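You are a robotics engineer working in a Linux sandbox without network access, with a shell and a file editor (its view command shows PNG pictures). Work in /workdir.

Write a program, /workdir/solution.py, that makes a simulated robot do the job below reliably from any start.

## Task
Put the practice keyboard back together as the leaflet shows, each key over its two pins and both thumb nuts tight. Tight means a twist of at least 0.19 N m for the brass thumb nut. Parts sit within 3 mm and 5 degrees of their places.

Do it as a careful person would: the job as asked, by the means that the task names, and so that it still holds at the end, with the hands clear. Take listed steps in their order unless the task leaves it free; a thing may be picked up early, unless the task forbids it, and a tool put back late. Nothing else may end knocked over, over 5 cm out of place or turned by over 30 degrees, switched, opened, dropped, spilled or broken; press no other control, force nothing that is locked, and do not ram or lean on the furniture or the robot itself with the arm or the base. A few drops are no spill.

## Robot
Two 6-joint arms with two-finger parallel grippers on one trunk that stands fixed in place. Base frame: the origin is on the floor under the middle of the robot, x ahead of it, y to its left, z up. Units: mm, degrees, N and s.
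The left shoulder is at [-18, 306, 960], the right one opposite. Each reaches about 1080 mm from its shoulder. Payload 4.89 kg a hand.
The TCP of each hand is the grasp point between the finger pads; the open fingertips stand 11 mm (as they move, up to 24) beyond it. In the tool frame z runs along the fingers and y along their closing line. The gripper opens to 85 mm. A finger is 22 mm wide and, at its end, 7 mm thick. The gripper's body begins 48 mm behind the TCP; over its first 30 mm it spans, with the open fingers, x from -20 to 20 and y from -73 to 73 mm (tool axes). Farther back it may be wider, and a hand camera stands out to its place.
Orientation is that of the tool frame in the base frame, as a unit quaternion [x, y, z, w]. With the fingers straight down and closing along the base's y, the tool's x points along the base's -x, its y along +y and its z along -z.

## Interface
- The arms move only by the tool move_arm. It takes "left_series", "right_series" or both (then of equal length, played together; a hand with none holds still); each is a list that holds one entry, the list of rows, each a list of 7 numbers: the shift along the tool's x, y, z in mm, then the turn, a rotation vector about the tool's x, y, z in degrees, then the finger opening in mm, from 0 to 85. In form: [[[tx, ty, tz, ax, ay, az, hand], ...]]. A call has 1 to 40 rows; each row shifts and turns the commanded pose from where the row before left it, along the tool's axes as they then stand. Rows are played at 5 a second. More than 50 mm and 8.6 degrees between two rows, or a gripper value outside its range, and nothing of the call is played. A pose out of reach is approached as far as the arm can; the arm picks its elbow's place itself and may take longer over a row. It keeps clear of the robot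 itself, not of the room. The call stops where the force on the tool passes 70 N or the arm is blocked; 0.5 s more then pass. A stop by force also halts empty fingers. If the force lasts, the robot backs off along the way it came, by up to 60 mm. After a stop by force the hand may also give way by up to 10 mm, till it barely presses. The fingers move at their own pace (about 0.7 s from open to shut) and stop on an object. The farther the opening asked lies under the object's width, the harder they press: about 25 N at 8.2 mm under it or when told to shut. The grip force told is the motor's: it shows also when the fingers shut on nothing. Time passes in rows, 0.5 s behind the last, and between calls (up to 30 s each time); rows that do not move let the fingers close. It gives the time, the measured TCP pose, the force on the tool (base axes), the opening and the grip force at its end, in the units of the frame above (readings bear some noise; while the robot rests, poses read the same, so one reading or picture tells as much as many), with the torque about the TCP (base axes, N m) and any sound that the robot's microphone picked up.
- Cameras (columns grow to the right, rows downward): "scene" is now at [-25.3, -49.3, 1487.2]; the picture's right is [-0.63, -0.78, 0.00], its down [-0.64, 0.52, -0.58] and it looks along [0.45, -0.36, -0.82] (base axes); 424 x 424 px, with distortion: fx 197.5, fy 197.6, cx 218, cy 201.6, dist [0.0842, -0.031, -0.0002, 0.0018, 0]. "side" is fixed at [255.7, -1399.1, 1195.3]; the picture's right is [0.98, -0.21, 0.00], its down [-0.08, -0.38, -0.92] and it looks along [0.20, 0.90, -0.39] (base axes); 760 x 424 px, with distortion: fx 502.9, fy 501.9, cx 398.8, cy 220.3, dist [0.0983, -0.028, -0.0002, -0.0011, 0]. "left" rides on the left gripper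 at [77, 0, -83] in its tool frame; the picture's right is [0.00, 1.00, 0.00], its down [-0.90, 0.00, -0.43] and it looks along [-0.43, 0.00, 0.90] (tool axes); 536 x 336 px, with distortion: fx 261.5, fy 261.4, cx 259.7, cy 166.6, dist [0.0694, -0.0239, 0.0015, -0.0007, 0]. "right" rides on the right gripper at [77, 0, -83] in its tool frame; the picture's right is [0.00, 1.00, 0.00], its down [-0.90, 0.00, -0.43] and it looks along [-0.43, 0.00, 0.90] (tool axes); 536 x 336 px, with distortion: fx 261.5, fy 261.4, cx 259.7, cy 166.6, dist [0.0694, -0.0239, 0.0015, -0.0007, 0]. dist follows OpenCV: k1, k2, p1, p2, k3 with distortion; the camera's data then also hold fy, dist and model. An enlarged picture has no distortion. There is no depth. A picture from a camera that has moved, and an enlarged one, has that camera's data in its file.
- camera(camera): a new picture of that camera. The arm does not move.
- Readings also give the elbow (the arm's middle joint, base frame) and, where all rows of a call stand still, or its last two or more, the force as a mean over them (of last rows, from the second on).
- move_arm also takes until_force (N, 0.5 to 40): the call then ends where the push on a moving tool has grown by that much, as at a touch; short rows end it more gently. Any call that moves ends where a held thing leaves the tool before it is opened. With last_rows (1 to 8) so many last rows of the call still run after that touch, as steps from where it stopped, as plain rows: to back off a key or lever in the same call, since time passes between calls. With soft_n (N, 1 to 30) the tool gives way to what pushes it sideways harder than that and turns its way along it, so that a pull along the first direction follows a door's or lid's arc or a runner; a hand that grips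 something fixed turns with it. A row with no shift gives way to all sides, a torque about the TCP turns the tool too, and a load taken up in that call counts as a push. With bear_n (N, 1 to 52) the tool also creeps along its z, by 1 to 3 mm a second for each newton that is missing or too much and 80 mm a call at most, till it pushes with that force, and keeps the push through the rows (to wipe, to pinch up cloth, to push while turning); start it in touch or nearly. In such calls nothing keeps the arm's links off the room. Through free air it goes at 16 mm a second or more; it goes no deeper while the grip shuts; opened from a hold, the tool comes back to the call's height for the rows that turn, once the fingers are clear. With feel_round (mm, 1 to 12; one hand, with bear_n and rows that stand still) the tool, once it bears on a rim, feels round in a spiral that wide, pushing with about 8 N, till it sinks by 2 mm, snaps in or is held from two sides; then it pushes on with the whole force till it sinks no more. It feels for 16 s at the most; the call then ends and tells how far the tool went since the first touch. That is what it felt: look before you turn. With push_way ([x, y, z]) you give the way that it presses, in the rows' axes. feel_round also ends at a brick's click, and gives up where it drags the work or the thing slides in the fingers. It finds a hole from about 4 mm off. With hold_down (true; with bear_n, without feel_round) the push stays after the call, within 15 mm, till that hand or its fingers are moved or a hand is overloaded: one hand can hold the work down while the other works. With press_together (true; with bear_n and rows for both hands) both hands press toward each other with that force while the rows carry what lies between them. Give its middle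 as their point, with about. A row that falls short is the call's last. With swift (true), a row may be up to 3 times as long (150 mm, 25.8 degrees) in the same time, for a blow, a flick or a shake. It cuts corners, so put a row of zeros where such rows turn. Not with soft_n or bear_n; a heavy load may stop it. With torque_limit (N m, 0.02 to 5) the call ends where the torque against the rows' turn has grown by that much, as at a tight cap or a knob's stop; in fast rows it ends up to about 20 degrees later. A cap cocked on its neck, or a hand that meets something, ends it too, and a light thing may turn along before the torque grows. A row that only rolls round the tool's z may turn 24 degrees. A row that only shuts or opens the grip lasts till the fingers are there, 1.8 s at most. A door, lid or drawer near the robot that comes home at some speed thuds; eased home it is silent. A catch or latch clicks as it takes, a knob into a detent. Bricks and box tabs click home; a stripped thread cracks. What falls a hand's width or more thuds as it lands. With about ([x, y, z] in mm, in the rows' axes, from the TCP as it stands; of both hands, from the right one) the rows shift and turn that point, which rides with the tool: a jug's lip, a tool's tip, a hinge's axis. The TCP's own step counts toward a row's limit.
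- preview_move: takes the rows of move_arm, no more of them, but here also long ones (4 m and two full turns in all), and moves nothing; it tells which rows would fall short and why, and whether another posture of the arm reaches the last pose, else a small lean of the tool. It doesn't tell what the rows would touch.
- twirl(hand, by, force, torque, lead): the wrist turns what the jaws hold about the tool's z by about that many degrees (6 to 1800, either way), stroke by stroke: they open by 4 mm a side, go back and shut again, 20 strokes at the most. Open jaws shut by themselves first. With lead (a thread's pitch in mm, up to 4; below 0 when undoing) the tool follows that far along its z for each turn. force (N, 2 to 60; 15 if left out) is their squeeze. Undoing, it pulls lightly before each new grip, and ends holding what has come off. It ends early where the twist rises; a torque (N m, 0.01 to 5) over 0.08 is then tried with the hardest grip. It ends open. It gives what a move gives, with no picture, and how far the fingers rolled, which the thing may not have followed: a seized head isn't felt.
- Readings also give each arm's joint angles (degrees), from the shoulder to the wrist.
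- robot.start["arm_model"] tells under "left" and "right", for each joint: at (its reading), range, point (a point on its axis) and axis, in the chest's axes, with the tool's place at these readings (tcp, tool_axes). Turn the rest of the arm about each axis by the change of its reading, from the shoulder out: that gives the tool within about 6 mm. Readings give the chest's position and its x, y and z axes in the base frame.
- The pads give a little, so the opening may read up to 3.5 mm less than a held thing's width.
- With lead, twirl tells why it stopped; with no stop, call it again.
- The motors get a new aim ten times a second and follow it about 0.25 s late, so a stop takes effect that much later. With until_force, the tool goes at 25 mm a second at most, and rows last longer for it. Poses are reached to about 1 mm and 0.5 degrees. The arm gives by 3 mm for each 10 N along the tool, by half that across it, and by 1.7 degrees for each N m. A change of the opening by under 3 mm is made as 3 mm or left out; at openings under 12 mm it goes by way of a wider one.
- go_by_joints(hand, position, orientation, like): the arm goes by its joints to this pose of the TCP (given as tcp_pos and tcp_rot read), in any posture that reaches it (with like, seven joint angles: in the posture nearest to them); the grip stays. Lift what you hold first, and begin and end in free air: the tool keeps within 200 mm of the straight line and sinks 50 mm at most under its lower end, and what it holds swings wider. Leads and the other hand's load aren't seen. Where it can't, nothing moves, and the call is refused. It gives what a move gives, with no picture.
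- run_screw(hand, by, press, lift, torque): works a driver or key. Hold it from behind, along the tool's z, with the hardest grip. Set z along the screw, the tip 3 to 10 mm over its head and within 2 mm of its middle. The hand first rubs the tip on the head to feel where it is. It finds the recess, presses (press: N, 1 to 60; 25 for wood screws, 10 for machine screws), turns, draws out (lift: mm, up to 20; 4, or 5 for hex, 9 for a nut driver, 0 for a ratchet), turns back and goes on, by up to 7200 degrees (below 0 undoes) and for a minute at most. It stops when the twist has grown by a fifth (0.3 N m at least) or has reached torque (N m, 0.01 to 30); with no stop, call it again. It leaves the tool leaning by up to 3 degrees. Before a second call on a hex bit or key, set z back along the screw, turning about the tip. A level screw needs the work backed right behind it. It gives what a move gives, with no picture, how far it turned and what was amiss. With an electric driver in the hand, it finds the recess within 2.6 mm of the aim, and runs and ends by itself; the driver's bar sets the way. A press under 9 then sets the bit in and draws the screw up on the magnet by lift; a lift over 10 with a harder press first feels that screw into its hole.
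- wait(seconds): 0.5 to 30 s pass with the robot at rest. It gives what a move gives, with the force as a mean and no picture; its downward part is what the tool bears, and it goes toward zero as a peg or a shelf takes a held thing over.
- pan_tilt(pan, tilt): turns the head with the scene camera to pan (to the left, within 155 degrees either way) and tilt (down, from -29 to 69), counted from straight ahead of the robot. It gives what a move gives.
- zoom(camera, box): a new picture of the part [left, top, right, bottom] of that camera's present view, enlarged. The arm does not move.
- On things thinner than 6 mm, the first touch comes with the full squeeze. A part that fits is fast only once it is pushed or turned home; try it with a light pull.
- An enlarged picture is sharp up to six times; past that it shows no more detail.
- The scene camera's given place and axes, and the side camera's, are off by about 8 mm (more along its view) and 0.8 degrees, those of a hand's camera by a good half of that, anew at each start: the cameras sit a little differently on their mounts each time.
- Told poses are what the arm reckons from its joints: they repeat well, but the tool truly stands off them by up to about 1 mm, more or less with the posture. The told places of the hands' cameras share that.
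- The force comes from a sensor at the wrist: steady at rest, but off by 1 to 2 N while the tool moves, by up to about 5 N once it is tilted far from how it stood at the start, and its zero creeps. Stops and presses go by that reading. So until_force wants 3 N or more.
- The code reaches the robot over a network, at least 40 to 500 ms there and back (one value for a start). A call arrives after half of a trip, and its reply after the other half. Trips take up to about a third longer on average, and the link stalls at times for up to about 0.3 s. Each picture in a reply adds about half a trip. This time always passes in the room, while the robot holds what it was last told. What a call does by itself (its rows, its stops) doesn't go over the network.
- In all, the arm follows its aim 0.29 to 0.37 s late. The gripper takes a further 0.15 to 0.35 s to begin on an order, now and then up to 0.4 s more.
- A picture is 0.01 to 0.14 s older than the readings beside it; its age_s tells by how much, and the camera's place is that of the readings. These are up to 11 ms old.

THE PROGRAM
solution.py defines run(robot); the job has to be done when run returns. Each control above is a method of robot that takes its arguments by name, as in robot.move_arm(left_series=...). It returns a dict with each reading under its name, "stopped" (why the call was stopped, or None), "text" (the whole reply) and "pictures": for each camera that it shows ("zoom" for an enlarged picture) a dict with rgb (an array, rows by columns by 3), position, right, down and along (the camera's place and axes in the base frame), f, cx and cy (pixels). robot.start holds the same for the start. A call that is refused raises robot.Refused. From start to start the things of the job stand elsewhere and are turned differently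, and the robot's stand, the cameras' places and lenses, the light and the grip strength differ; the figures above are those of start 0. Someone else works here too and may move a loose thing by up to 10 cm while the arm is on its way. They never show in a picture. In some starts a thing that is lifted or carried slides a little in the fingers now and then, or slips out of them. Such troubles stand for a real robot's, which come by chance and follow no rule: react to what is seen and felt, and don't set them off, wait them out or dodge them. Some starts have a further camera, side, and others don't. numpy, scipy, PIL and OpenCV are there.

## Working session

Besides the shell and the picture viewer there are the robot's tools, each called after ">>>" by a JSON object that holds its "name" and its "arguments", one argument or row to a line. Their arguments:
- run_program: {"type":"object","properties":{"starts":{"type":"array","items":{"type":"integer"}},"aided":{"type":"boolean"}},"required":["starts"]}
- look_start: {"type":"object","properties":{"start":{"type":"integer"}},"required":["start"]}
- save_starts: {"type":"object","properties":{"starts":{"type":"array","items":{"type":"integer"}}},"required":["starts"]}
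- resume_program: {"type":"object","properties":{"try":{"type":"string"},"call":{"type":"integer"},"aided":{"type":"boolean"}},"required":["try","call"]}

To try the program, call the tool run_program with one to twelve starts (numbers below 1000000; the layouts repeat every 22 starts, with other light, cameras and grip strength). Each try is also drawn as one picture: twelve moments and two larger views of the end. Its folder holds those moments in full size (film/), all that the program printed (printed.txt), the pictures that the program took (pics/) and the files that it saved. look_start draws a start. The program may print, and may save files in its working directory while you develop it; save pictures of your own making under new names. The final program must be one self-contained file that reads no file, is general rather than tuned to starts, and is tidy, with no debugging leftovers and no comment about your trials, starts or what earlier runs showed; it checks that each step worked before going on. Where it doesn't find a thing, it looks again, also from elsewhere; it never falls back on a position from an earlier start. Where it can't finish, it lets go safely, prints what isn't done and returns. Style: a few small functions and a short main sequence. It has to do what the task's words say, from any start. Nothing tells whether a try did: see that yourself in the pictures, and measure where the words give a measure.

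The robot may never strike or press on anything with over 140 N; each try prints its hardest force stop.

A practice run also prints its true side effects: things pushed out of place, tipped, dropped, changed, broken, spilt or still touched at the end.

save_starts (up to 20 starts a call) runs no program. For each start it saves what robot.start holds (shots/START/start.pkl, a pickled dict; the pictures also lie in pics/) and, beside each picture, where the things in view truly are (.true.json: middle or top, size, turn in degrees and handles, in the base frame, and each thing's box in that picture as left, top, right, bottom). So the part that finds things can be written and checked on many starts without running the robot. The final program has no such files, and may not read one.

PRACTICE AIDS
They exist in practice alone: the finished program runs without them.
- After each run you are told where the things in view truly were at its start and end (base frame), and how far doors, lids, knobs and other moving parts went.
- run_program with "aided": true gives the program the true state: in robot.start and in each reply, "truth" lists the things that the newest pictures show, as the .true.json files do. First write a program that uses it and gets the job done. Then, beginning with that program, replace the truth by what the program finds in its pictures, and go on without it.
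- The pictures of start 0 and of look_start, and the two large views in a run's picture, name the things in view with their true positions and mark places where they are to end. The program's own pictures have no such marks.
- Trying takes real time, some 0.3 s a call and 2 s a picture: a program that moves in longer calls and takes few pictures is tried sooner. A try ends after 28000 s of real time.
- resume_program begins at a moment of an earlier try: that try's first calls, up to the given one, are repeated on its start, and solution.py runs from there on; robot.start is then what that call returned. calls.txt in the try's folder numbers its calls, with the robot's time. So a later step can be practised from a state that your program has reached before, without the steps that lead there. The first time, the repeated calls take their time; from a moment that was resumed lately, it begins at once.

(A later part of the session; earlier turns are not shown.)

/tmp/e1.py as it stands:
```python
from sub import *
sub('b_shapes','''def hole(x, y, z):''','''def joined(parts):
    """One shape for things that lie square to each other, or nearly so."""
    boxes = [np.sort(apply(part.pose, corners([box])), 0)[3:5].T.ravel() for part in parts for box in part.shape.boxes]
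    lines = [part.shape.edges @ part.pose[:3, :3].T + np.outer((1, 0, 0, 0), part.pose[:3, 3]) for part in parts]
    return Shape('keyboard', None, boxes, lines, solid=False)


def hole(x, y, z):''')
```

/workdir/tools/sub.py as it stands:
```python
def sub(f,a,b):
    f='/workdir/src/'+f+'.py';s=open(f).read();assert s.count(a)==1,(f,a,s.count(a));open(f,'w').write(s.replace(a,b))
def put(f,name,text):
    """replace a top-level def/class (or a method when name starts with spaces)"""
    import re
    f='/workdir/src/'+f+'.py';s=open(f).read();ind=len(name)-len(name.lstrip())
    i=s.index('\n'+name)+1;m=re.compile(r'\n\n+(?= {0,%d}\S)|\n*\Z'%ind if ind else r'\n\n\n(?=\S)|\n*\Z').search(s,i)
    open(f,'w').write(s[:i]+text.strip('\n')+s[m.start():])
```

```bash
cd /workdir && wc -l src/* && cat tools/e1.py
```

```text
   96 src/a_core.py
  136 src/b_shapes.py
  170 src/c_arm.py
   31 src/d_mat.py
  119 src/e_fit.py
  139 src/f_find.py
  217 src/g_plan.py
  232 src/h_look.py
  258 src/i_act.py
   48 src/x_dev.py
   32 src/y_main.py
 1478 total
from sub import *
sub('d_mat',"MAT_HEIGHT = 759.0\n\n\n","# ---------------------------------------------------------------- finding the mat\n\n")
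sub('c_arm',"WIDE_OPEN = 85.0\n","WIDE_OPEN = 85.0\nMAT_HEIGHT = 759.0\nCRUISE = MAT_HEIGHT + 95\n")
sub('h_look',"CRUISE = MAT_HEIGHT + 95\n\n\n","")
put('c_arm','    def raised','''
    def raised(self, pose):
        """The pose, lifted till the hand and what it holds are over everything on the mat."""
        points = np.vstack([corners(hand_boxes(0))] + ([self.held.corners] if self.held else []))
        return shift(z=max(0.0, CRUISE - apply(pose, points)[:, 2].min())) @ pose

    def drawn_out(self, pose):
        """The pose, shifted till the hand is far enough from the shoulder to turn freely."""
        out = (self.posture(pose)[3][0] - self.base) * (1, 1, 0)
        return shift(*unit(out) * max(0.0, 350 - norm(out))) @ pose
''')
sub('c_arm','''    def route(self, goal):
        """Poses from here to the goal, round the shoulder and within the wrist's roll."""
        start, poses = self.aim, []
''','''    def route(self, start, goal):
        """Poses from the start to the goal, round the shoulder and within the wrist's roll."""
        poses = [start]
''')
sub('c_arm','''    def move(self, poses''','''    def way_to(self, goal):
        """Poses toward the goal that stay over everything on the mat."""
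        return [self.raised(pose) for pose in self.route(self.drawn_out(self.aim), self.drawn_out(goal)) + [goal]]

    def rows(self, poses):
        return [[*to_six(inv(a) @ b).round(4).tolist(), self.opening] for a, b in zip(poses, poses[1:])]

    def has_way(self, goal):
        """Asks the robot whether the arm gets to the goal and a little beyond it, once the other arm is out of the way."""
        beyond = shift(*unit((self.base - goal[:3, 3]) * (1, 1, 0)) * 10 - 3 * UP) @ goal
        text = self.robot.preview_move(**{self.name + '_series': [self.rows([self.aim, *self.way_to(goal), beyond])]})['text']
        if 'fall short' in text and 'other arm' not in text:
            LOG('   no way', text[-150:])
            self.barred.append(goal)
        return self.reaches(goal)

    def move(self, poses''')
sub('c_arm',"        rows = [[*to_six(inv(a) @ b).round(4).tolist(), self.opening] for a, b in zip(stops, stops[1:])]\n","        rows = self.rows(stops)\n")
sub('c_arm',"""            if 'out of reach' in self.reply['text']:
""","""            stalled = norm((self.aim - self.pose)[:3, 3]) > 10 and not self.reply['stopped'] and 'bear_n' not in options
            if stalled or 'out of reach' in self.reply['text']:
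""")
sub('c_arm',"the goals that it lately fell short of","the goals that it lately could not get to")
sub('h_look',"""    if arm.raised(arm.aim, CRUISE)[2, 3] > arm.aim[2, 3] + 1:
        arm.go(arm.raised(arm.aim, CRUISE), **options)""","""    if arm.raised(arm.aim)[2, 3] > arm.aim[2, 3] + 1:
        arm.go(arm.raised(arm.aim), **options)""")
sub('h_look',"arm.go(*(arm.raised(pose, CRUISE) for pose in arm.route(goal)), opening","arm.go(*arm.way_to(goal), opening")
sub('h_look',"        LOG('   off', off)\n","")
sub('h_look',"        if has_room(arm, pose, WIDE_OPEN, bench.furniture(), 40):","        if has_room(arm, pose, WIDE_OPEN, bench.furniture(), 40) and arm.has_way(pose):")
sub('i_act',"helper.route(after @ hold.pose)","helper.route(helper.aim, after @ hold.pose)")
sub('i_act',"arm.route(taking @ shift(z=-70))","arm.route(arm.aim, taking @ shift(z=-70))")
sub('g_plan',"def keeps_off",'''def comes_down(arm, pose, opening, obstacles, margin):
    """Whether the hand can come down to the pose, clear of the obstacles and of the robot itself."""
    return arm.reaches(shift(z=100) @ pose) and has_room(arm, pose, opening, obstacles, margin) and arm.has_way(pose)


def keeps_off''')
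sub('g_plan',"""    for pose in sorted(twins(thing), key=lambda twin: abs(arm.posture(twin @ grip.pose)[2])):
        tool = pose @ grip.pose
        if arm.reaches(shift(z=100) @ tool) and has_room(arm, tool, grip.span + play, obstacles, margin):
            return pose
    return None
""","""    poses = sorted(twins(thing), key=lambda twin: abs(arm.posture(twin @ grip.pose)[2]))
    return next((pose for pose in poses if comes_down(arm, pose @ grip.pose, grip.span + play, obstacles, margin)), None)
""")
sub('g_plan',"""        tool = part.pose @ inv(arm.held.pose)
""","")
sub('g_plan',"""                and arm.reaches(shift(z=100) @ tool) and all(part.gap(other) > room for other in around[2:])
                and has_room(arm, tool, arm.width + 10, around, 0.5)):""","""                and all(part.gap(other) > room for other in around[2:])
                and comes_down(arm, part.pose @ inv(arm.held.pose), arm.width + 10, around, 0.5)):""")
put('h_look','def close_views','''
def close_views(arm, thing, base):
    """Enlarged pictures of a thing from its two sides, with as much as fits in of the base that it lies on."""
''')
```

```bash
cd /workdir && cat src/a_core.py src/c_arm.py
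```

```text
"""Puts the practice keyboard back together in the order of its leaflet.

Lengths are in mm and angles in degrees. A pose is a 4 x 4 matrix in the base frame.
Things are found by fitting the edges of their shapes to the hand cameras' pictures.
"""
import functools
import itertools
from collections import Counter
from contextlib import suppress

import cv2
import numpy as np
from scipy import ndimage
from scipy.optimize import least_squares
from scipy.spatial.transform import Rotation

inv = np.linalg.inv
norm = np.linalg.norm


class Trouble(Exception):
    """A step did not work out."""


class OutOfReach(Trouble):
    """An arm fell short of its goal."""


# ---------------------------------------------------------------- poses

def shift(x=0.0, y=0.0, z=0.0):
    pose = np.eye(4)
    pose[:3, 3] = x, y, z
    return pose


def turn(x=0.0, y=0.0, z=0.0):
    pose = np.eye(4)
    pose[:3, :3] = cv2.Rodrigues(np.radians([x, y, z]).astype(float))[0]
    return pose


def from_six(six):
    return shift(*six[:3]) @ turn(*six[3:6])


def to_six(pose):
    return np.r_[pose[:3, 3], Rotation.from_matrix(pose[:3, :3]).as_rotvec(degrees=True)]


def apply(pose, points):
    return np.asarray(points, float) @ pose[:3, :3].T + pose[:3, 3]


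def unit(vectors):
    return vectors / np.maximum(norm(vectors, axis=-1, keepdims=True), 1e-9)


def heading(vector):
    return np.degrees(np.arctan2(vector[1], vector[0]))


def angle(a, b):
    return np.degrees(np.arccos(np.clip(unit(np.asarray(a, float)) @ unit(np.asarray(b, float)), -1, 1)))


def at_height(pose, z):
    return shift(z=z - pose[2, 3]) @ pose


def corners(boxes):
    """The corners of boxes given as (x0, x1, y0, y1, z0, z1)."""
    return np.array([c for b in boxes for c in itertools.product(b[0:2], b[2:4], b[4:6])], float)


def to_walls(points, boxes):
    """The way from each point to the boxes' low and high walls, by axis, box and point."""
    walls, points = np.asarray(boxes, float).T.copy()[..., None], points.T.copy()[:, None]
    return walls[0::2] - points, walls[1::2] - points


def distance(points, boxes):
    """Each point's distance from the nearest box; below zero inside it."""
    low, high = to_walls(points, boxes)
    out = np.maximum(low, -high)
    return (norm(np.maximum(out, 0), axis=0) + np.minimum(out.max(0), 0)).min(0)


def blocked(points, eye, boxes, grow):
    """Which points the boxes, grown all round, hide from the eye."""
    low, high = to_walls(points, boxes)
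    ray = (eye - points + 1e-9).T.copy()[:, None]
    a, b = (low - grow) / ray, (high + grow) / ray
    return (np.maximum(np.minimum(a, b).max(0), 0) < np.minimum(np.maximum(a, b).min(0), 1)).any(0)


# ---------------------------------------------------------------- arms and cameras

UP = np.array([0.0, 0.0, 1.0])
DOWN = turn(y=180)
CAMERA = shift(77, 0, -83) @ turn(y=-25.4) @ turn(z=90)
WIDE_OPEN = 85.0


def tip_reach(opening):
    """How far the fingertips stand beyond the TCP."""
    return np.sqrt(58.0 ** 2 - (opening / 2 - 5) ** 2) - 33.7


def hand_boxes(opening):
    """Pads, finger backs, linkage, body and camera, in the tool's axes."""
    y, z = opening / 2, tip_reach(opening)
    side = [(-11, 11, y, y + 7, z - 38, z), (-8, 8, y + 7, y + 13.5, z - 38, z - 6.5),
            (-18, 18, max(y - 8, min(y, 13)), y + 33, z - 56, z - 39), (-19, 19, min(y, 13), 65 + y / 4, -90, z - 56)]
    other = [(x0, x1, -y1, -y0, z0, z1) for x0, x1, y0, y1, z0, z1 in side]
    return side + other + [(-20, 20, -15, 15, -90, -50), (-40, 40, -40, 40, -200, -90), (40, 100, -16, 16, -125, -80)]


class View:
    """An enlarged picture, with the camera that took it."""

    def __init__(self, picture, arm=None):
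        self.rgb = picture['rgb'].astype(np.float32)
        self.f, self.centre = picture['f'], np.array([picture['cx'], picture['cy']])
        self.size = np.array(self.rgb.shape[1::-1])
        self.told = shift(*picture['position'])
        axes = np.column_stack([picture[k] for k in ('right', 'down', 'along')])
        self.told[:3, :3] = Rotation.from_matrix(axes).as_matrix()
        self.mount = arm.mount if arm else np.eye(4)
        self.tool = arm.pose if arm else None
        self.fingers = [hand_boxes(arm.width + 6 * (k % 4 > 1))[k] for k in range(8)] if arm else None

    @property
    def pose(self):
        return self.told @ self.mount

    def project(self, points):
        pose = self.pose
        local = (points - pose[:3, 3]) @ pose[:3, :3]
        return local[..., :2] / np.maximum(local[..., 2:], 1.0) * self.f + self.centre

    def shows(self, points):
        """Which points lie in the picture and not behind the fingers."""
        pixels = self.project(points)
        inside = ((pixels > 2) & (pixels < self.size - 3)).all(1)
        if self.fingers and inside.any():
            back = inv(self.tool)
            inside[inside] = ~blocked(apply(back, points[inside]), apply(back, self.pose[:3, 3]), self.fingers, 0.8)
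        return inside

    def colours(self, pixels):
        flat = pixels.reshape(len(pixels), -1, 2).astype(np.float32)
        found = cv2.remap(self.rgb, flat, None, cv2.INTER_LINEAR, borderMode=cv2.BORDER_REPLICATE)
        return found.reshape(*pixels.shape[:-1], 3)


class Arm:
    """One arm with its gripper and camera. `aim` is the commanded pose, `pose` the measured one,
    `held` the part in the fingers, in the tool's axes, and `barred` the goals that it lately fell short of."""

    def __init__(self, robot, name):
        self.robot, self.name = robot, name
        self.side = 1.0 if name == 'left' else -1.0
        self.base = np.add(robot.start['arm_model'][name]['point'][0], robot.start['chest position'])
        self.lens = robot.start['pictures'][name]
        self.mount, self.calibrated, self.held, self.barred = np.eye(4), False, None, []
        self.read(robot.start)
        self.aim, self.opening = self.pose.copy(), min(self.width, WIDE_OPEN)

    def read(self, reply):
        self.pose = shift(*reply[self.name + '_tcp_pos'])
        self.pose[:3, :3] = Rotation.from_quat(reply[self.name + '_tcp_rot']).as_matrix()
        self.width = reply[self.name + '_width']
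        self.force = np.array(reply.get(self.name + '_mean force', reply[self.name + '_force']))
        self.reply = reply

    def posture(self, pose):
        """The span from shoulder to wrist, the wrist's two last angles, and the wrist's two joints."""
        mirror = np.array([1.0, -self.side, 1.0])
        y, z = pose[:3, 1] * mirror * -self.side, pose[:3, 2] * mirror
        wrist = (pose[:3, 3] - self.base) * mirror - 242 * z
        pan = np.arctan2(wrist[1], wrist[0]) - np.arcsin(min(1.0, 134 / norm(wrist[:2])))
        across = np.array([-np.sin(pan), np.cos(pan), 0.0])
        link = unit(np.cross(z, across))
        inner = wrist - 100 * link
        span = norm(inner) * np.sign(np.cross(inner, across)[2] - 60)
        roll = np.degrees(np.arctan2(link @ y, across @ y / max(norm(np.cross(z, across)), 1e-6)))
        return span, angle(z, -across), roll, np.array([wrist, inner]) * mirror + self.base

    def reaches(self, pose):
        span, bend, roll, _ = self.posture(pose)
        barred = any(norm((pose - goal)[:2, 3]) < 40 and norm(to_six(inv(goal) @ pose)[3:]) < 20 for goal in self.barred)
        return 135 < span < 808 and 25 < bend < 155 and abs(roll) < 171 and not barred

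    def raised(self, pose, height):
        """The pose, lifted till the hand and what it holds are over that height."""
        points = np.vstack([corners(hand_boxes(0))] + ([self.held.corners] if self.held else []))
        return shift(z=max(0.0, height - apply(pose, points)[:, 2].min())) @ pose

    def route(self, goal):
        """Poses from here to the goal, round the shoulder and within the wrist's roll."""
        start, poses = self.aim, []
        swing = np.cross(start[:3, 2], goal[:3, 2])
        swing = unit(swing) * angle(start[:3, 2], goal[:3, 2])
        rolls = self.posture(start)[2], self.posture(goal)[2]
        ends = start[:3, 3] - self.base, goal[:3, 3] - self.base
        nearest = min(norm(ends[0][:2]), norm(ends[1][:2]), 380)
        for t in np.linspace(0, 1, 13)[1:-1]:
            place = (1 - t) * ends[0] + t * ends[1]
            place[:2] *= max(1.0, nearest / norm(place[:2]))
            pose = turn(*swing * t) @ start
            pose[:3, 3] = place + self.base
            missing = (1 - t) * rolls[0] + t * rolls[1] - self.posture(pose)[2]
            poses.append(pose @ turn(z=-self.side * missing))
        return poses + [goal]

    def move(self, poses, opening=None, step=40.0, rest=0, **options):
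        """Goes through the poses in even rows. Tells why it was stopped, if it was."""
        self.opening = self.opening if opening is None else float(np.clip(opening, 0, WIDE_OPEN))
        poses = [self.aim] + list(poses)
        legs = [to_six(inv(a) @ b) for a, b in zip(poses, poses[1:])]
        marks = np.cumsum([0] + [max(norm(leg[:3]) / step, norm(leg[3:]) / 8, 1e-6) for leg in legs])
        stops = []
        for at in np.interp(np.linspace(0, marks[-1], int(np.ceil(marks[-1])) + 1), marks, range(len(marks))):
            k = min(int(at), len(legs) - 1)
            stops.append(poses[k] @ from_six(legs[k] * (at - k)))
        stops += stops[-1:] * rest
        rows = [[*to_six(inv(a) @ b).round(4).tolist(), self.opening] for a, b in zip(stops, stops[1:])]
        for first in range(0, len(rows), 40):
            self.read(self.robot.move_arm(**{self.name + '_series': [rows[first:first + 40]]}, **options))
            self.aim = stops[min(first + 40, len(rows))]
            if 'out of reach' in self.reply['text']:
                self.aim = self.pose.copy()
                self.barred.append(poses[-1])
                raise OutOfReach(f'the {self.name} arm fell short of its goal')
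            if self.reply['stopped']:
                self.aim = self.pose.copy()
                if "row's line" in self.reply['stopped']:
                    self.aim[:3, :3] = min(stops, key=lambda stop: norm((stop - self.pose)[:3, 3]))[:3, :3]
                break
        return self.reply['stopped']

    def go(self, *poses, **options):
        """A move through free air."""
        stopped = self.move(poses, **options)
        if stopped:
            raise Trouble(f'the {self.name} arm was {stopped}')

    def twirl(self, **options):
        self.read(self.robot.twirl(hand=self.name, **options))
        self.aim, self.opening = self.pose.copy(), self.width
        return self.reply['stopped']

    def look(self, points=None):
        """A picture of the whole view, or enlarged round the given points."""
        size = np.array(self.lens['rgb'].shape[1::-1])
        low, high = np.zeros(2), size
        if points is not None:
            local = apply(inv(self.pose @ CAMERA @ self.mount), points)
            pixels = local[:, :2] / np.maximum(local[:, 2:], 1.0) * self.lens['f'] + [self.lens['cx'], self.lens['cy']]
            low = np.clip(pixels.min(0) - 12, 0, size - 40)
            high = np.clip(pixels.max(0) + 12, low + 40, size)
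        reply = self.robot.zoom(camera=self.name, box=[int(v) for v in (*low, *high)])
        return View(reply['pictures']['zoom'], self)
```

```bash
cd /workdir && cat src/g_plan.py src/h_look.py
```

```text
# ---------------------------------------------------------------- planning

BACK_OFF = 130.0


class Bench:
    """The arms, the poses of the mat and the key frame, and the parts. Seated ones are given in the frame's axes."""

    def __init__(self, robot):
        self.robot, self.arms = robot, [Arm(robot, 'right'), Arm(robot, 'left')]
        self.mat, self.frame, self.loose, self.seated, self.built = None, None, [], [], FRAME
        self.survey_columns = itertools.cycle((5, 6, 7, 8))

    def add_seated(self, part):
        self.seated.append(part)
        self.built = joined([Thing(FRAME, shift())] + self.seated)

    def missing(self):
        found = Counter(part.shape for part in self.seated + self.loose)
        return list((Counter(step[0] for step in STEPS) - found).elements())

    def other(self, arm):
        return self.arms[arm is self.arms[0]]

    def seeing(self):
        return [arm for arm in self.arms if arm.calibrated]

    def furniture(self):
        """The mat, the table with what stands at its back, and the leaflet that leans behind the mat."""
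        return [Thing(MAT, self.mat), Thing(TABLE, self.mat), Thing(LEAFLET, self.mat @ shift(0, 205, -9) @ turn(x=-30))]

    def keyboard(self):
        return [Thing(self.built, self.frame), Thing(PINS, self.frame)]

    def things(self, but=None):
        return [thing for thing in self.keyboard() + self.loose if thing is not but]


@functools.cache
def hand_shape(opening):
    return Shape('hand', None, hand_boxes(opening), spacing=8)


def has_room(arm, pose, opening, obstacles, margin):
    """Whether the arm reaches the pose with its hand and wrist clear of the obstacles."""
    if not arm.reaches(pose):
        return False
    hand, wrist = Thing(hand_shape(round(opening)), pose), arm.posture(pose)[3]
    return all(thing.distance(wrist).min() > 68 and (thing.distance(pose[None, :3, 3]) > 220 or hand.gap(thing) > margin)
               for thing in obstacles)


def keeps_off(arm, pose, other):
    """Whether a hand and its wrist stay clear of the other arm's shoulder."""
    points = np.vstack([apply(pose, hand_shape(40).corners), arm.posture(pose)[3]])
    return norm((points - other.base)[:, :2], axis=1).min() > 290


class Grip:
    """A way to hold a part: the tool's pose in the part's axes, the width between the fingers, and the part's
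    pose in the tool's axes. Fingers that close askew swivel the part into line with them."""

    def __init__(self, spot, way, width, skew=0):
        tool = way @ shift(z=-tip_reach(width))
        self.pose, self.width, self.held = spot @ turn(z=skew) @ tool, width, inv(spot @ tool)
        self.span = (width + 22 * abs(np.sin(np.radians(skew)))) / np.cos(np.radians(skew))


def roll_of(pose):
    """How far round its length from its top the side lies that a part turns up."""
    return max(ROLLS, key=lambda roll: (pose @ turn(y=roll))[2, 2])


def top_grips(shape, pitches=(0,), roll=0, skews=(0,)):
    """Grips from above, with their costs: best is a deep, upright one near the middle, with an end in view."""
    depths = [depth for depth in (9, 7, 5.5) if depth < shape.size[2] - 2]
    for box in shape.boxes if shape in KEYS else shape.boxes[-1:]:
        box = np.r_[box[:4], 0, shape.size[2]] if roll else box
        width, height = (box[1::2] - box[::2])[[2, 0] if roll % 180 else [0, 2]]
        places = [y for y in range(-100, 101, 10) if box[2] + 12 <= y <= box[3] - 8 or y == 0 == box[2] + box[3]]
        for y, depth, flip, pitch, skew in itertools.product(places, depths, (0, 180), pitches, skews):
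            unseen = max(0.0, abs(shape.middle[1] + shape.size[1] / 2 * (1 if flip else -1) - y) - 76)
            cost = abs(y - shape.middle[1]) / 10 + unseen / 3 + (abs(pitch) + abs(skew)) / 5 - depth * 0.7 + (not flip)
            toe = 8 * np.sign(pitch) * bool(skew)
            lift = height / 2 - depth + (8 - abs(toe)) * abs(np.sin(np.radians(pitch)))
            spot = shift(box[:2].mean(), y, box[4:].mean()) @ turn(y=roll) @ shift(z=lift)
            grip = Grip(spot, turn(z=flip + 90) @ DOWN @ turn(y=pitch) @ shift(toe), width, skew)
            grip.about = (y, depth, flip, pitch, roll, skew)
            yield cost, grip


def end_grip(shape, end, flip):
    """A grip on one end (1 or -1) of a part, with the fingers in line with it."""
    box = max(shape.boxes, key=lambda box: (box[2:4] * end).max())
    spot = shift(box[:2].mean(), end * ((box[2:4] * end).max() - 20), box[4:].mean())
    return Grip(spot, turn(x=90 * end) @ turn(z=90 + flip), box[1] - box[0])


def cheapest_first(options):
    return [option[1:] for option in sorted(options, key=lambda option: option[0])]


def twins(thing):
    """The poses in which a part fills the same room."""
    return [thing.pose @ turn(z=yaw) for yaw in TWINS.get(thing.shape, (0,))]


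def way_in(arm, thing, grip, play, obstacles, margin):
    """The twin pose of the thing at which the hand can come down to the grip with that much play, if any."""
    for pose in sorted(twins(thing), key=lambda twin: abs(arm.posture(twin @ grip.pose)[2])):
        tool = pose @ grip.pose
        if arm.reaches(shift(z=100) @ tool) and has_room(arm, tool, grip.span + play, obstacles, margin):
            return pose
    return None


def plan_transfer(bench, thing, seat):
    """An arm and a grip that suit a part both where it lies and at its seat, the play of the open
    fingers, and how far over the seat they have to let go."""
    around = bench.furniture() + bench.things(but=thing)
    pitches, drops = ((0,), (2.5,)) if thing.shape is NUT else ((0, -10, 10, -20, 20), (0.5, 1.5, 3.5, 5, 6.5))
    options = [(cost + drop * 0.4 + (14 - play) / 2 + norm(thing.middle - arm.base) / 200, arm, grip, play, drop)
               for cost, grip in top_grips(thing.shape, pitches) for arm in bench.seeing()
               for play in (14, 7) for drop in drops]
    at_part = functools.cache(lambda arm, grip, play: way_in(arm, thing, grip, play, around, 1.5) is not None)
    at_seat = functools.cache(lambda arm, grip, drop: way_in(
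        arm, Thing(thing.shape, bench.frame @ shift(z=drop) @ seat), grip, 4, around, 0.6) is not None)
    return next(((arm, grip, play, drop) for arm, grip, play, drop in cheapest_first(options)
                 if at_part(arm, grip, play) and at_seat(arm, grip, drop)), None)


def swivels_freely(bench, thing, grip, around):
    """Whether a part lies on the mat and stays clear of the rest while that grip turns it."""
    swivel = to_six(grip.held @ grip.pose)
    swept = [Thing(thing.shape, thing.pose @ grip.pose @ from_six(swivel * t) @ inv(grip.pose)) for t in (0.3, 0.6, 1)]
    on_mat = (abs(apply(inv(bench.mat), thing.middle)[:2]) < MAT.size[:2] / 2).all()
    return on_mat and all(part.gap(other) > 2 for part in swept for other in around[2:])


def plan_lift(bench, thing):
    """An arm, a grip and the play of the open fingers for just lifting a part, however far off it lies."""
    around = bench.furniture() + bench.things(but=thing)
    for skews in ((0,), (-15, 15, -25, 25, -35, 35, -45, 45, -55, 55)):
        options = [(cost + abs(grip.pose[1, 3]) / 3 + (14 - play) / 2 + norm(thing.middle - arm.base) / 200, arm, grip, play)
                   for cost, grip in top_grips(thing.shape, (-45, -38, -30, -15, 0, 15, 30, 38, 45), roll_of(thing.pose), skews)
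                   for arm in bench.seeing() for play in (14, 7) if grip.span + play <= WIDE_OPEN]
        for arm, grip, play in cheapest_first(options):
            if way_in(arm, thing, grip, play, around, 1.5) is not None and (
                    skews == (0,) or swivels_freely(bench, thing, grip, around)):
                return arm, grip, play
    return None


def plan_drag(bench, thing):
    """An arm, and the poses from and to which its shut fingertips draw a part that is too far off to grip."""
    arm, box = min(bench.seeing(), key=lambda arm: norm(thing.middle - arm.base)), thing.shape.boxes[-1]
    around = bench.furniture() + bench.things(but=thing)
    spots = apply(thing.pose, [(box[:2].mean(), y, thing.shape.middle[2]) for y in np.linspace(box[2] + 3, box[3] - 3, 15)[1:-1]])
    outward = heading(thing.middle - arm.base)
    for spot, pitch, yaw, flip, way in cheapest_first(
            (norm(spot - arm.base) + pitch + abs(yaw) / 5 + abs(way) / 3 + 10 * (not flip), spot, pitch, yaw, flip, way)
            for spot in spots for pitch in (30, 38, 45, 50) for yaw in range(-30, 31, 10) for flip in (0, 180)
            for way in (0, -30, 30)):
        start = (shift(*spot[:2], thing.corners[:, 2].max()) @ turn(z=outward + yaw) @ turn(y=-pitch) @ DOWN
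                 @ shift(-11, 0, -tip_reach(0)) @ turn(z=flip))
        end = shift(*apply(turn(z=outward + way), (-60, 0, 0))) @ start
        if all(has_room(arm, pose, 0, around, 3) for pose in (start, end, shift(z=80) @ end)):
            return arm, start, end
    return None


def plan_put_down(bench, arm, roll):
    """The held part as it would lie, rolled that far, on a free place of the mat within the arm's easy reach."""
    shape, around = arm.held.shape, bench.furniture() + bench.things()
    spots = ground_grid(bench.mat, 420, 160, 20).reshape(-1, 3)
    spots = spots[np.min([thing.distance(spots) for thing in around[2:]], 0) > 20]
    costs = norm(spots - arm.aim[:3, 3], axis=1) + 8 * np.maximum(abs(norm((spots - arm.base)[:, :2], axis=1) - 600), 210)
    facing = heading((arm.aim @ arm.held.pose)[:3, 1]) - 90
    for spot, yaw, room in cheapest_first((cost + abs(yaw) - 20 * room, spot, yaw, room) for cost, spot in zip(costs, spots)
                                          for yaw in range(-180, 180, 15) for room in (30, 17, 6)):
        part = Thing(shape, shift(*spot) @ turn(z=facing + yaw) @ turn(y=-roll) @ shift(*-shape.middle))
        part.pose = shift(z=spot[2] - part.corners[:, 2].min()) @ part.pose
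        tool = part.pose @ inv(arm.held.pose)
        if ((abs(apply(inv(bench.mat), part.corners)[:, :2]) < MAT.size[:2] / 2 - 5).all()
                and arm.reaches(shift(z=100) @ tool) and all(part.gap(other) > room for other in around[2:])
                and has_room(arm, tool, arm.width + 10, around, 0.5)):
            return part
    raise Trouble(f'there is no free place for the {shape.name}')


def plan_turn_over(bench, arm, roll):
    """Where over the mat the other arm can take the held part by an end and roll it upright, for this arm to take
    it back from above: the part's pose before and after, and the two grips."""
    helper, shape, around = bench.other(arm), arm.held.shape, bench.furniture() + bench.things()
    options = [(abs(norm(spot - helper.base) - 850) + abs(yaw) * 2 + height - slope * 3, spot + height * UP, yaw, slope)
               for spot in ground_grid(bench.mat, 360, 120, 60).reshape(-1, 3)
               for height in (130, 180) for yaw in (0, -20, 20) for slope in (30, 15, 0)]
    regrips = [grip for grip, in cheapest_first(top_grips(shape))[:12]]

    def serves(tool, other_hand):
        return arm.reaches(shift(*after[:3, 2] * 70) @ tool) and has_room(arm, tool, 50, around + [other_hand], 12)

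    for (spot, yaw, slope), end, flip in itertools.product(cheapest_first(options), (1, -1), (0, 180)):
        hold = end_grip(shape, end, flip)
        after = (shift(*spot) @ turn(z=heading(helper.base - spot) - 90 * end + yaw) @ turn(x=slope * end)
                 @ shift(*-shape.middle))
        before = after @ shift(*hold.pose[:3, 3]) @ turn(y=-roll) @ shift(*-hold.pose[:3, 3])
        hands = [Thing(hand_shape(40), part @ hold.pose) for part in (before, after)]
        poses = [hand.pose @ shift(z=-back) for hand in hands for back in (0, BACK_OFF)]
        if (all(keeps_off(helper, pose, arm) and has_room(helper, pose, 40, around, 20) for pose in poses)
                and serves(before @ inv(arm.held.pose), hands[0])):
            for regrip in regrips:
                if serves(after @ regrip.pose, hands[1]):
                    return before, after, hold, regrip
    raise Trouble(f'the {shape.name} cannot be turned upright')


# ---------------------------------------------------------------- looking round

CRUISE = MAT_HEIGHT + 95


def rise(arm, **options):
    """Straight up, till the hand and what it holds are over everything on the mat."""
    if arm.raised(arm.aim, CRUISE)[2, 3] > arm.aim[2, 3] + 1:
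        arm.go(arm.raised(arm.aim, CRUISE), **options)


def cruise(arm, goal, opening=None):
    """Takes the hand to a pose, or as far down toward it as is clear of everything on the mat."""
    rise(arm)
    arm.go(*(arm.raised(pose, CRUISE) for pose in arm.route(goal)), opening=opening, rest=2)
    off = to_six(inv(arm.aim) @ arm.pose)
    if norm(off[:3]) > 3:
        LOG('   off', off)
        arm.aim = shift(*(arm.pose - arm.aim)[:3, 3]) @ arm.aim @ turn(*off[3:] / 2)


def park(arm):
    home = shift(330, arm.side * 640, 1100) @ turn(z=arm.side * 30) @ DOWN
    if norm((arm.aim - home)[:3, 3]) > 20:
        arm.go(at_height(arm.aim, max(arm.aim[2, 3], 1000)))
        cruise(arm, home)


def travel(bench, arm, goal, opening=None):
    park(bench.other(arm))
    cruise(arm, goal, opening)


def view_from(bench, arm, target, far, yaw, tilt=(0, 0, 0), aside=0.0, points=None):
    """Looks at the target from a pose as near to the wanted one as the arm and the room allow."""
    inward = np.cross(unit((target - arm.base) * (1, 1, 0)), UP)
    sight = shift(*-apply(CAMERA, (aside, -0.18 * far, far)))
    for lean, spin in cheapest_first((abs(lean) + abs(spin) / 5, lean, spin)
                                     for lean in range(-30, 50, 10) for spin in range(-175, 180, 25)):
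        pose = shift(*target) @ turn(*inward * lean) @ turn(*tilt) @ turn(z=yaw + spin) @ DOWN @ sight
        if has_room(arm, pose, WIDE_OPEN, bench.furniture(), 40):
            with suppress(OutOfReach):
                travel(bench, arm, pose, None if arm.held else WIDE_OPEN)
                return [arm.look(points)]
    return []


def arm_for(bench, point, arms):
    """The arm nearest to a point, with a preference for the one nearest to the mat."""
    main = min(arms, key=lambda arm: norm(bench.mat[:3, 3] - arm.base))
    return min(arms, key=lambda arm: norm(point - arm.base) - 200 * (arm is main))


def arm_at_frame(bench):
    return min(bench.seeing(), key=lambda arm: norm((arm.pose - bench.frame)[:3, 3]) - 1000 * bool(arm.held))


def wide_views(bench, spots, arms, far=330):
    """Whole pictures of spots on the mat, first with one arm and then with the other."""
    spots = apply(bench.mat, [(u, v, 0) for u, v in spots])
    return [view for arm in arms for spot in spots if arm_for(bench, spot, arms) is arm
            for view in view_from(bench, arm, spot, far, heading(bench.mat[:3, 1]))]


def survey(bench, arms):
    """Pictures of the whole mat and its surroundings, each time from other places."""
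    columns = next(bench.survey_columns)
    spots = [(u, v) for k, u in enumerate(np.linspace(420, -420, columns)) for v in (-130, 130)[::1 - 2 * (k % 2)]]
    return wide_views(bench, spots, arms, far=430 - 20 * columns)


def close_views(bench, arm, thing, along):
    """Enlarged pictures of a thing from the two sides of a line along it."""
    around = np.vstack([thing.corners + offset for offset in corners([(-15, 15, -15, 15, 0, 0)])])
    return [view for tilt in (-24, 24) for view in view_from(
        bench, arm, thing.middle, 270, heading(thing.middle - arm.base), unit(along * (1, 1, 0)) * tilt, points=around)]


def calibrate(bench, arm):
    """Learns how the hand's camera sits on its mount, from six views of the key frame."""
    frame = Thing(FRAME, bench.frame)
    yaw, views = heading(frame.middle - arm.base), []
    for far in (290, 340):
        for spin, pitch, roll, aside in ((-75, 0, 0, 0), (0, -25, 0, -110), (0, 22, 0, 0),
                                         (0, 0, -20, 110), (0, 0, 20, -110), (75, 0, 0, 0)):
            tilt = apply(turn(z=yaw), (roll, pitch, 0))
            views += view_from(bench, arm, frame.middle, far, yaw + spin, tilt, aside, frame.corners)
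        pose, agreeing = solve_mount(arm.mount, solve_mount(arm.mount, bench.frame, views)[0], views)
        LOG('calibrate', arm.name, len(views), agreeing, to_six(arm.mount), to_six(pose))
        if agreeing >= max(5, 0.7 * len(views)):
            bench.frame, arm.calibrated = pose, True
            return


def take_stock(bench, views):
    """Forgets the loose parts that the views should show and don't, and searches them for missing ones."""
    for thing in list(bench.loose):
        near = [view for view in nearest_views(views, thing.middle) if view.shows(thing.corners).all()]
        if near and fit(thing, near, (1, 1, 1, 0.3, 0.3, 0.3), bench.things(but=thing), searches=0)[0] < 0.4:
            LOG('gone', thing.shape.name)
            bench.loose.remove(thing)
    LOG('sought', len(bench.missing()))
    bench.loose += discover(bench.missing(), views, bench.mat, bench.things(), bench.furniture()[2])
    LOG('stock', len(bench.loose) + len(bench.seated), keep=views)


def search_near(bench, point):
    u, v, _ = apply(inv(bench.mat), point)
    take_stock(bench, wide_views(bench, [(u - 80, v - 40), (u, v + 40), (u + 80, v - 40)], bench.seeing(), far=300))


def look_over(bench):
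    """Finds the mat, the key frame and the parts, and calibrates the cameras of the arms that are near."""
    bench.mat = at_height(spot_mat(View(bench.robot.start['pictures']['scene'])), MAT_HEIGHT)
    for _ in range(3):
        views = survey(bench, bench.arms)
        for arm in bench.arms[::-1]:
            frame = spot_frame(views, bench.mat)[1]
            if frame and any(view.mount is arm.mount for view in views):
                bench.frame = bench.frame if bench.seeing() else frame.pose
                calibrate(bench, arm)
        views = [view for view in views if any(view.mount is arm.mount for arm in bench.seeing())]
        support, mat = best(fit(Thing(MAT, bench.mat @ shift(u, v)), views, (12, 12, 0.5, 0.05, 0.05, 1), searches=4)
                            for u in (0, -25, 25, -50, 50) for v in (0, -25, 25))
        LOG('mat', round(support, 2), mat and to_six(inv(bench.mat) @ mat.pose))
        if support > 0.5:
            bench.mat = shift(*mat.pose[:3, 3]) @ turn(z=heading(mat.pose[:3, 0]))
            return take_stock(bench, views)
    raise Trouble('the mat with the key frame was not found')


def choose(bench, shape):
    """Of the loose parts of a shape: one that lies on the key frame, or else the easiest to take."""
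    def ease(part):
        room = [part.gap(other) for other in bench.things(but=part)]
        return room[0] < 20 and part.middle[2] > bench.frame[2, 3] + 18 or room[0] < 0, part.pose[2, 2] * 50 + min(25, *room)
    return max((part for part in bench.loose if part.shape is shape), key=ease, default=None)


def inspect(bench, thing):
    """A close look at a loose part. Gives a score and what is really there, which may be another white key."""
    views = close_views(bench, arm_for(bench, thing.middle, bench.seeing()), thing, thing.pose[:3, 1])
    others, patch = bench.things(but=thing), shift(*thing.middle) @ turn(z=heading(thing.pose[:3, 1]) - 90)
    scored = [rated(thing, views, (3, 3, 3, 2, 4, 2), others)] + readings(patch, [thing.shape], ROLLS, views, bench.mat, others)
    if thing.shape in KEYS and best(scored)[0] < 0.95:
        scored += readings(patch, KEYS[len(bench.seated) - 1:], ROLLS, views, bench.mat, others)
    score, seen = best(scored)
    LOG('close', round(score, 2), seen.shape.name, to_six(inv(thing.pose) @ seen.pose), 'at', apply(inv(bench.mat), seen.middle).round(), roll_of(seen.pose), keep=views, things=[seen])
    return best(scored)


def locate(bench, shape):
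    """Finds a loose part of that shape. Where one is missing, it is sought nearby and then everywhere."""
    last_seen = bench.frame[:3, 3]
    for _ in range(4):
        if shape in bench.missing():
            search_near(bench, last_seen)
        if shape in bench.missing():
            take_stock(bench, survey(bench, bench.seeing()))
        thing = choose(bench, shape)
        if not thing:
            break
        (score, seen), last_seen = inspect(bench, thing), thing.middle
        bench.loose.remove(thing)
        if score > 0.55:
            bench.loose = [Thing(shape, part.pose) if part.shape is seen.shape else part for part in bench.loose] + [seen]
            if seen.shape is shape:
                return seen
    raise Trouble(f'the {shape.name} was not found')


def see_frame(bench, views, hiding=()):
    """Follows the key frame, which slides easily, by its own edges and those of the parts on it."""
    others = bench.things()[1:] + list(hiding)

    def fit_at(x):
        return fit(Thing(bench.built, bench.frame @ shift(x)), views, (3, 3, 0.7, 0.15, 0.15, 1), others)

    support, seen = fit_at(0)
    LOG('   frame', round(support, 2), to_six(inv(bench.frame) @ seen.pose))
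    if support < 0.47 or support < 0.62 and any(fit_at(x)[0] > support + 0.05 for x in (-24, -14, 14, 24)):
        raise Trouble('the keyboard is not where it was')
    bench.frame = seen.pose


def seek_frame(bench):
    """Finds the key frame again, from far enough to see all of it even if it has been moved."""
    level = shift(*bench.frame[:2, 3], bench.mat[2, 3] + 3) @ turn(z=heading(bench.frame[:3, 0]))
    (u, v, _), arm = apply(inv(bench.mat), level[:3, 3]), arm_at_frame(bench)
    views, scored = wide_views(bench, [(u - 50, v - 30), (u + 50, v - 30)], [arm]), []
    hiding = [Thing(arm.held.shape, view.tool @ arm.held.pose) for view in views if arm.held]
    near, far = range(-12, 13, 12), range(-108, 109, 18)
    for steps, yaws, enough in ((near, (0,), 0.57), (far, (0,), 0.52), (far, (-12, 12, -24, 24), 0.42)):
        scored += [fit(Thing(bench.built, level @ shift(x, y) @ turn(z=yaw)), views, (8, 8, 1, 0.15, 0.15, 4), hiding, 2)
                   for x in steps for y in steps for yaw in yaws]
        support, seen = best(scored)
        LOG('seek', round(support, 2), to_six(inv(bench.frame) @ seen.pose), keep=views)
        if support > enough:
            bench.frame = seen.pose
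            return


def overhang(thing, view):
    """From 0 to 1: how much the colour just inside a white key's near end differs from that a little farther in."""
    if thing.shape.colour != 'white':
        return 0.0
    ends = [(box[:2].mean(), y, box[5]) for box in thing.shape.boxes for y in box[2:4]
            if abs(y - thing.shape.middle[1]) == thing.shape.size[1] / 2]
    end = np.array(min(ends, key=lambda point: norm(apply(thing.pose, point) - view.pose[:3, 3])))
    pair = apply(thing.pose, end - np.sign(end[1]) * np.array([(0, 1, 0), (0, 5, 0)]))
    outer, inner = view.colours(view.project(pair)) + 30
    return np.interp(abs(np.log(outer / inner)).max(), (0.1, 0.3), (0, 1))


def see_held(arm, view):
    """Finds how the part lies in the fingers, where it may have slid or swung."""
    gripped, tips = Thing(arm.held.shape, arm.pose @ arm.held.pose), arm.pose @ shift(z=tip_reach(arm.width) - 4)
    scored = [fit(gripped, [view], (0.7, 0.3, 0.1, 0.2, 0.3, 0.5))]
    swings, slack = (0, -4, 4, -9, 9, -15, 15), (0.7, 3, 1.5, 2, 0.3, 0.5)
    if gripped.shape is NUT:  # too small for one picture to tell its height and tilt
        swings, slack = (0,), (0.7, 3, 0.05, 0.1, 0.1, 0.1)
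    for swing, slide in itertools.product(swings, (0, -8, 8, -16, 16)):
        guess = Thing(gripped.shape, tips @ turn(y=swing) @ inv(tips) @ gripped.pose @ shift(y=slide))
        scored.append(fit(guess, [view], slack))
    score, thing = best((support - 0.15 * overhang(seen, view) - 0.04 * np.log1p(abs(seen.corners - gripped.corners).max()),
                         seen) for support, seen in scored)
    LOG('   held', round(score, 2), round(scored[0][0], 2), to_six(inv(gripped.pose) @ thing.pose), keep=[view], things=[thing])
    if score < 0.3:
        raise Trouble(f'the {thing.shape.name} does not show clearly in the fingers')
    return thing
```

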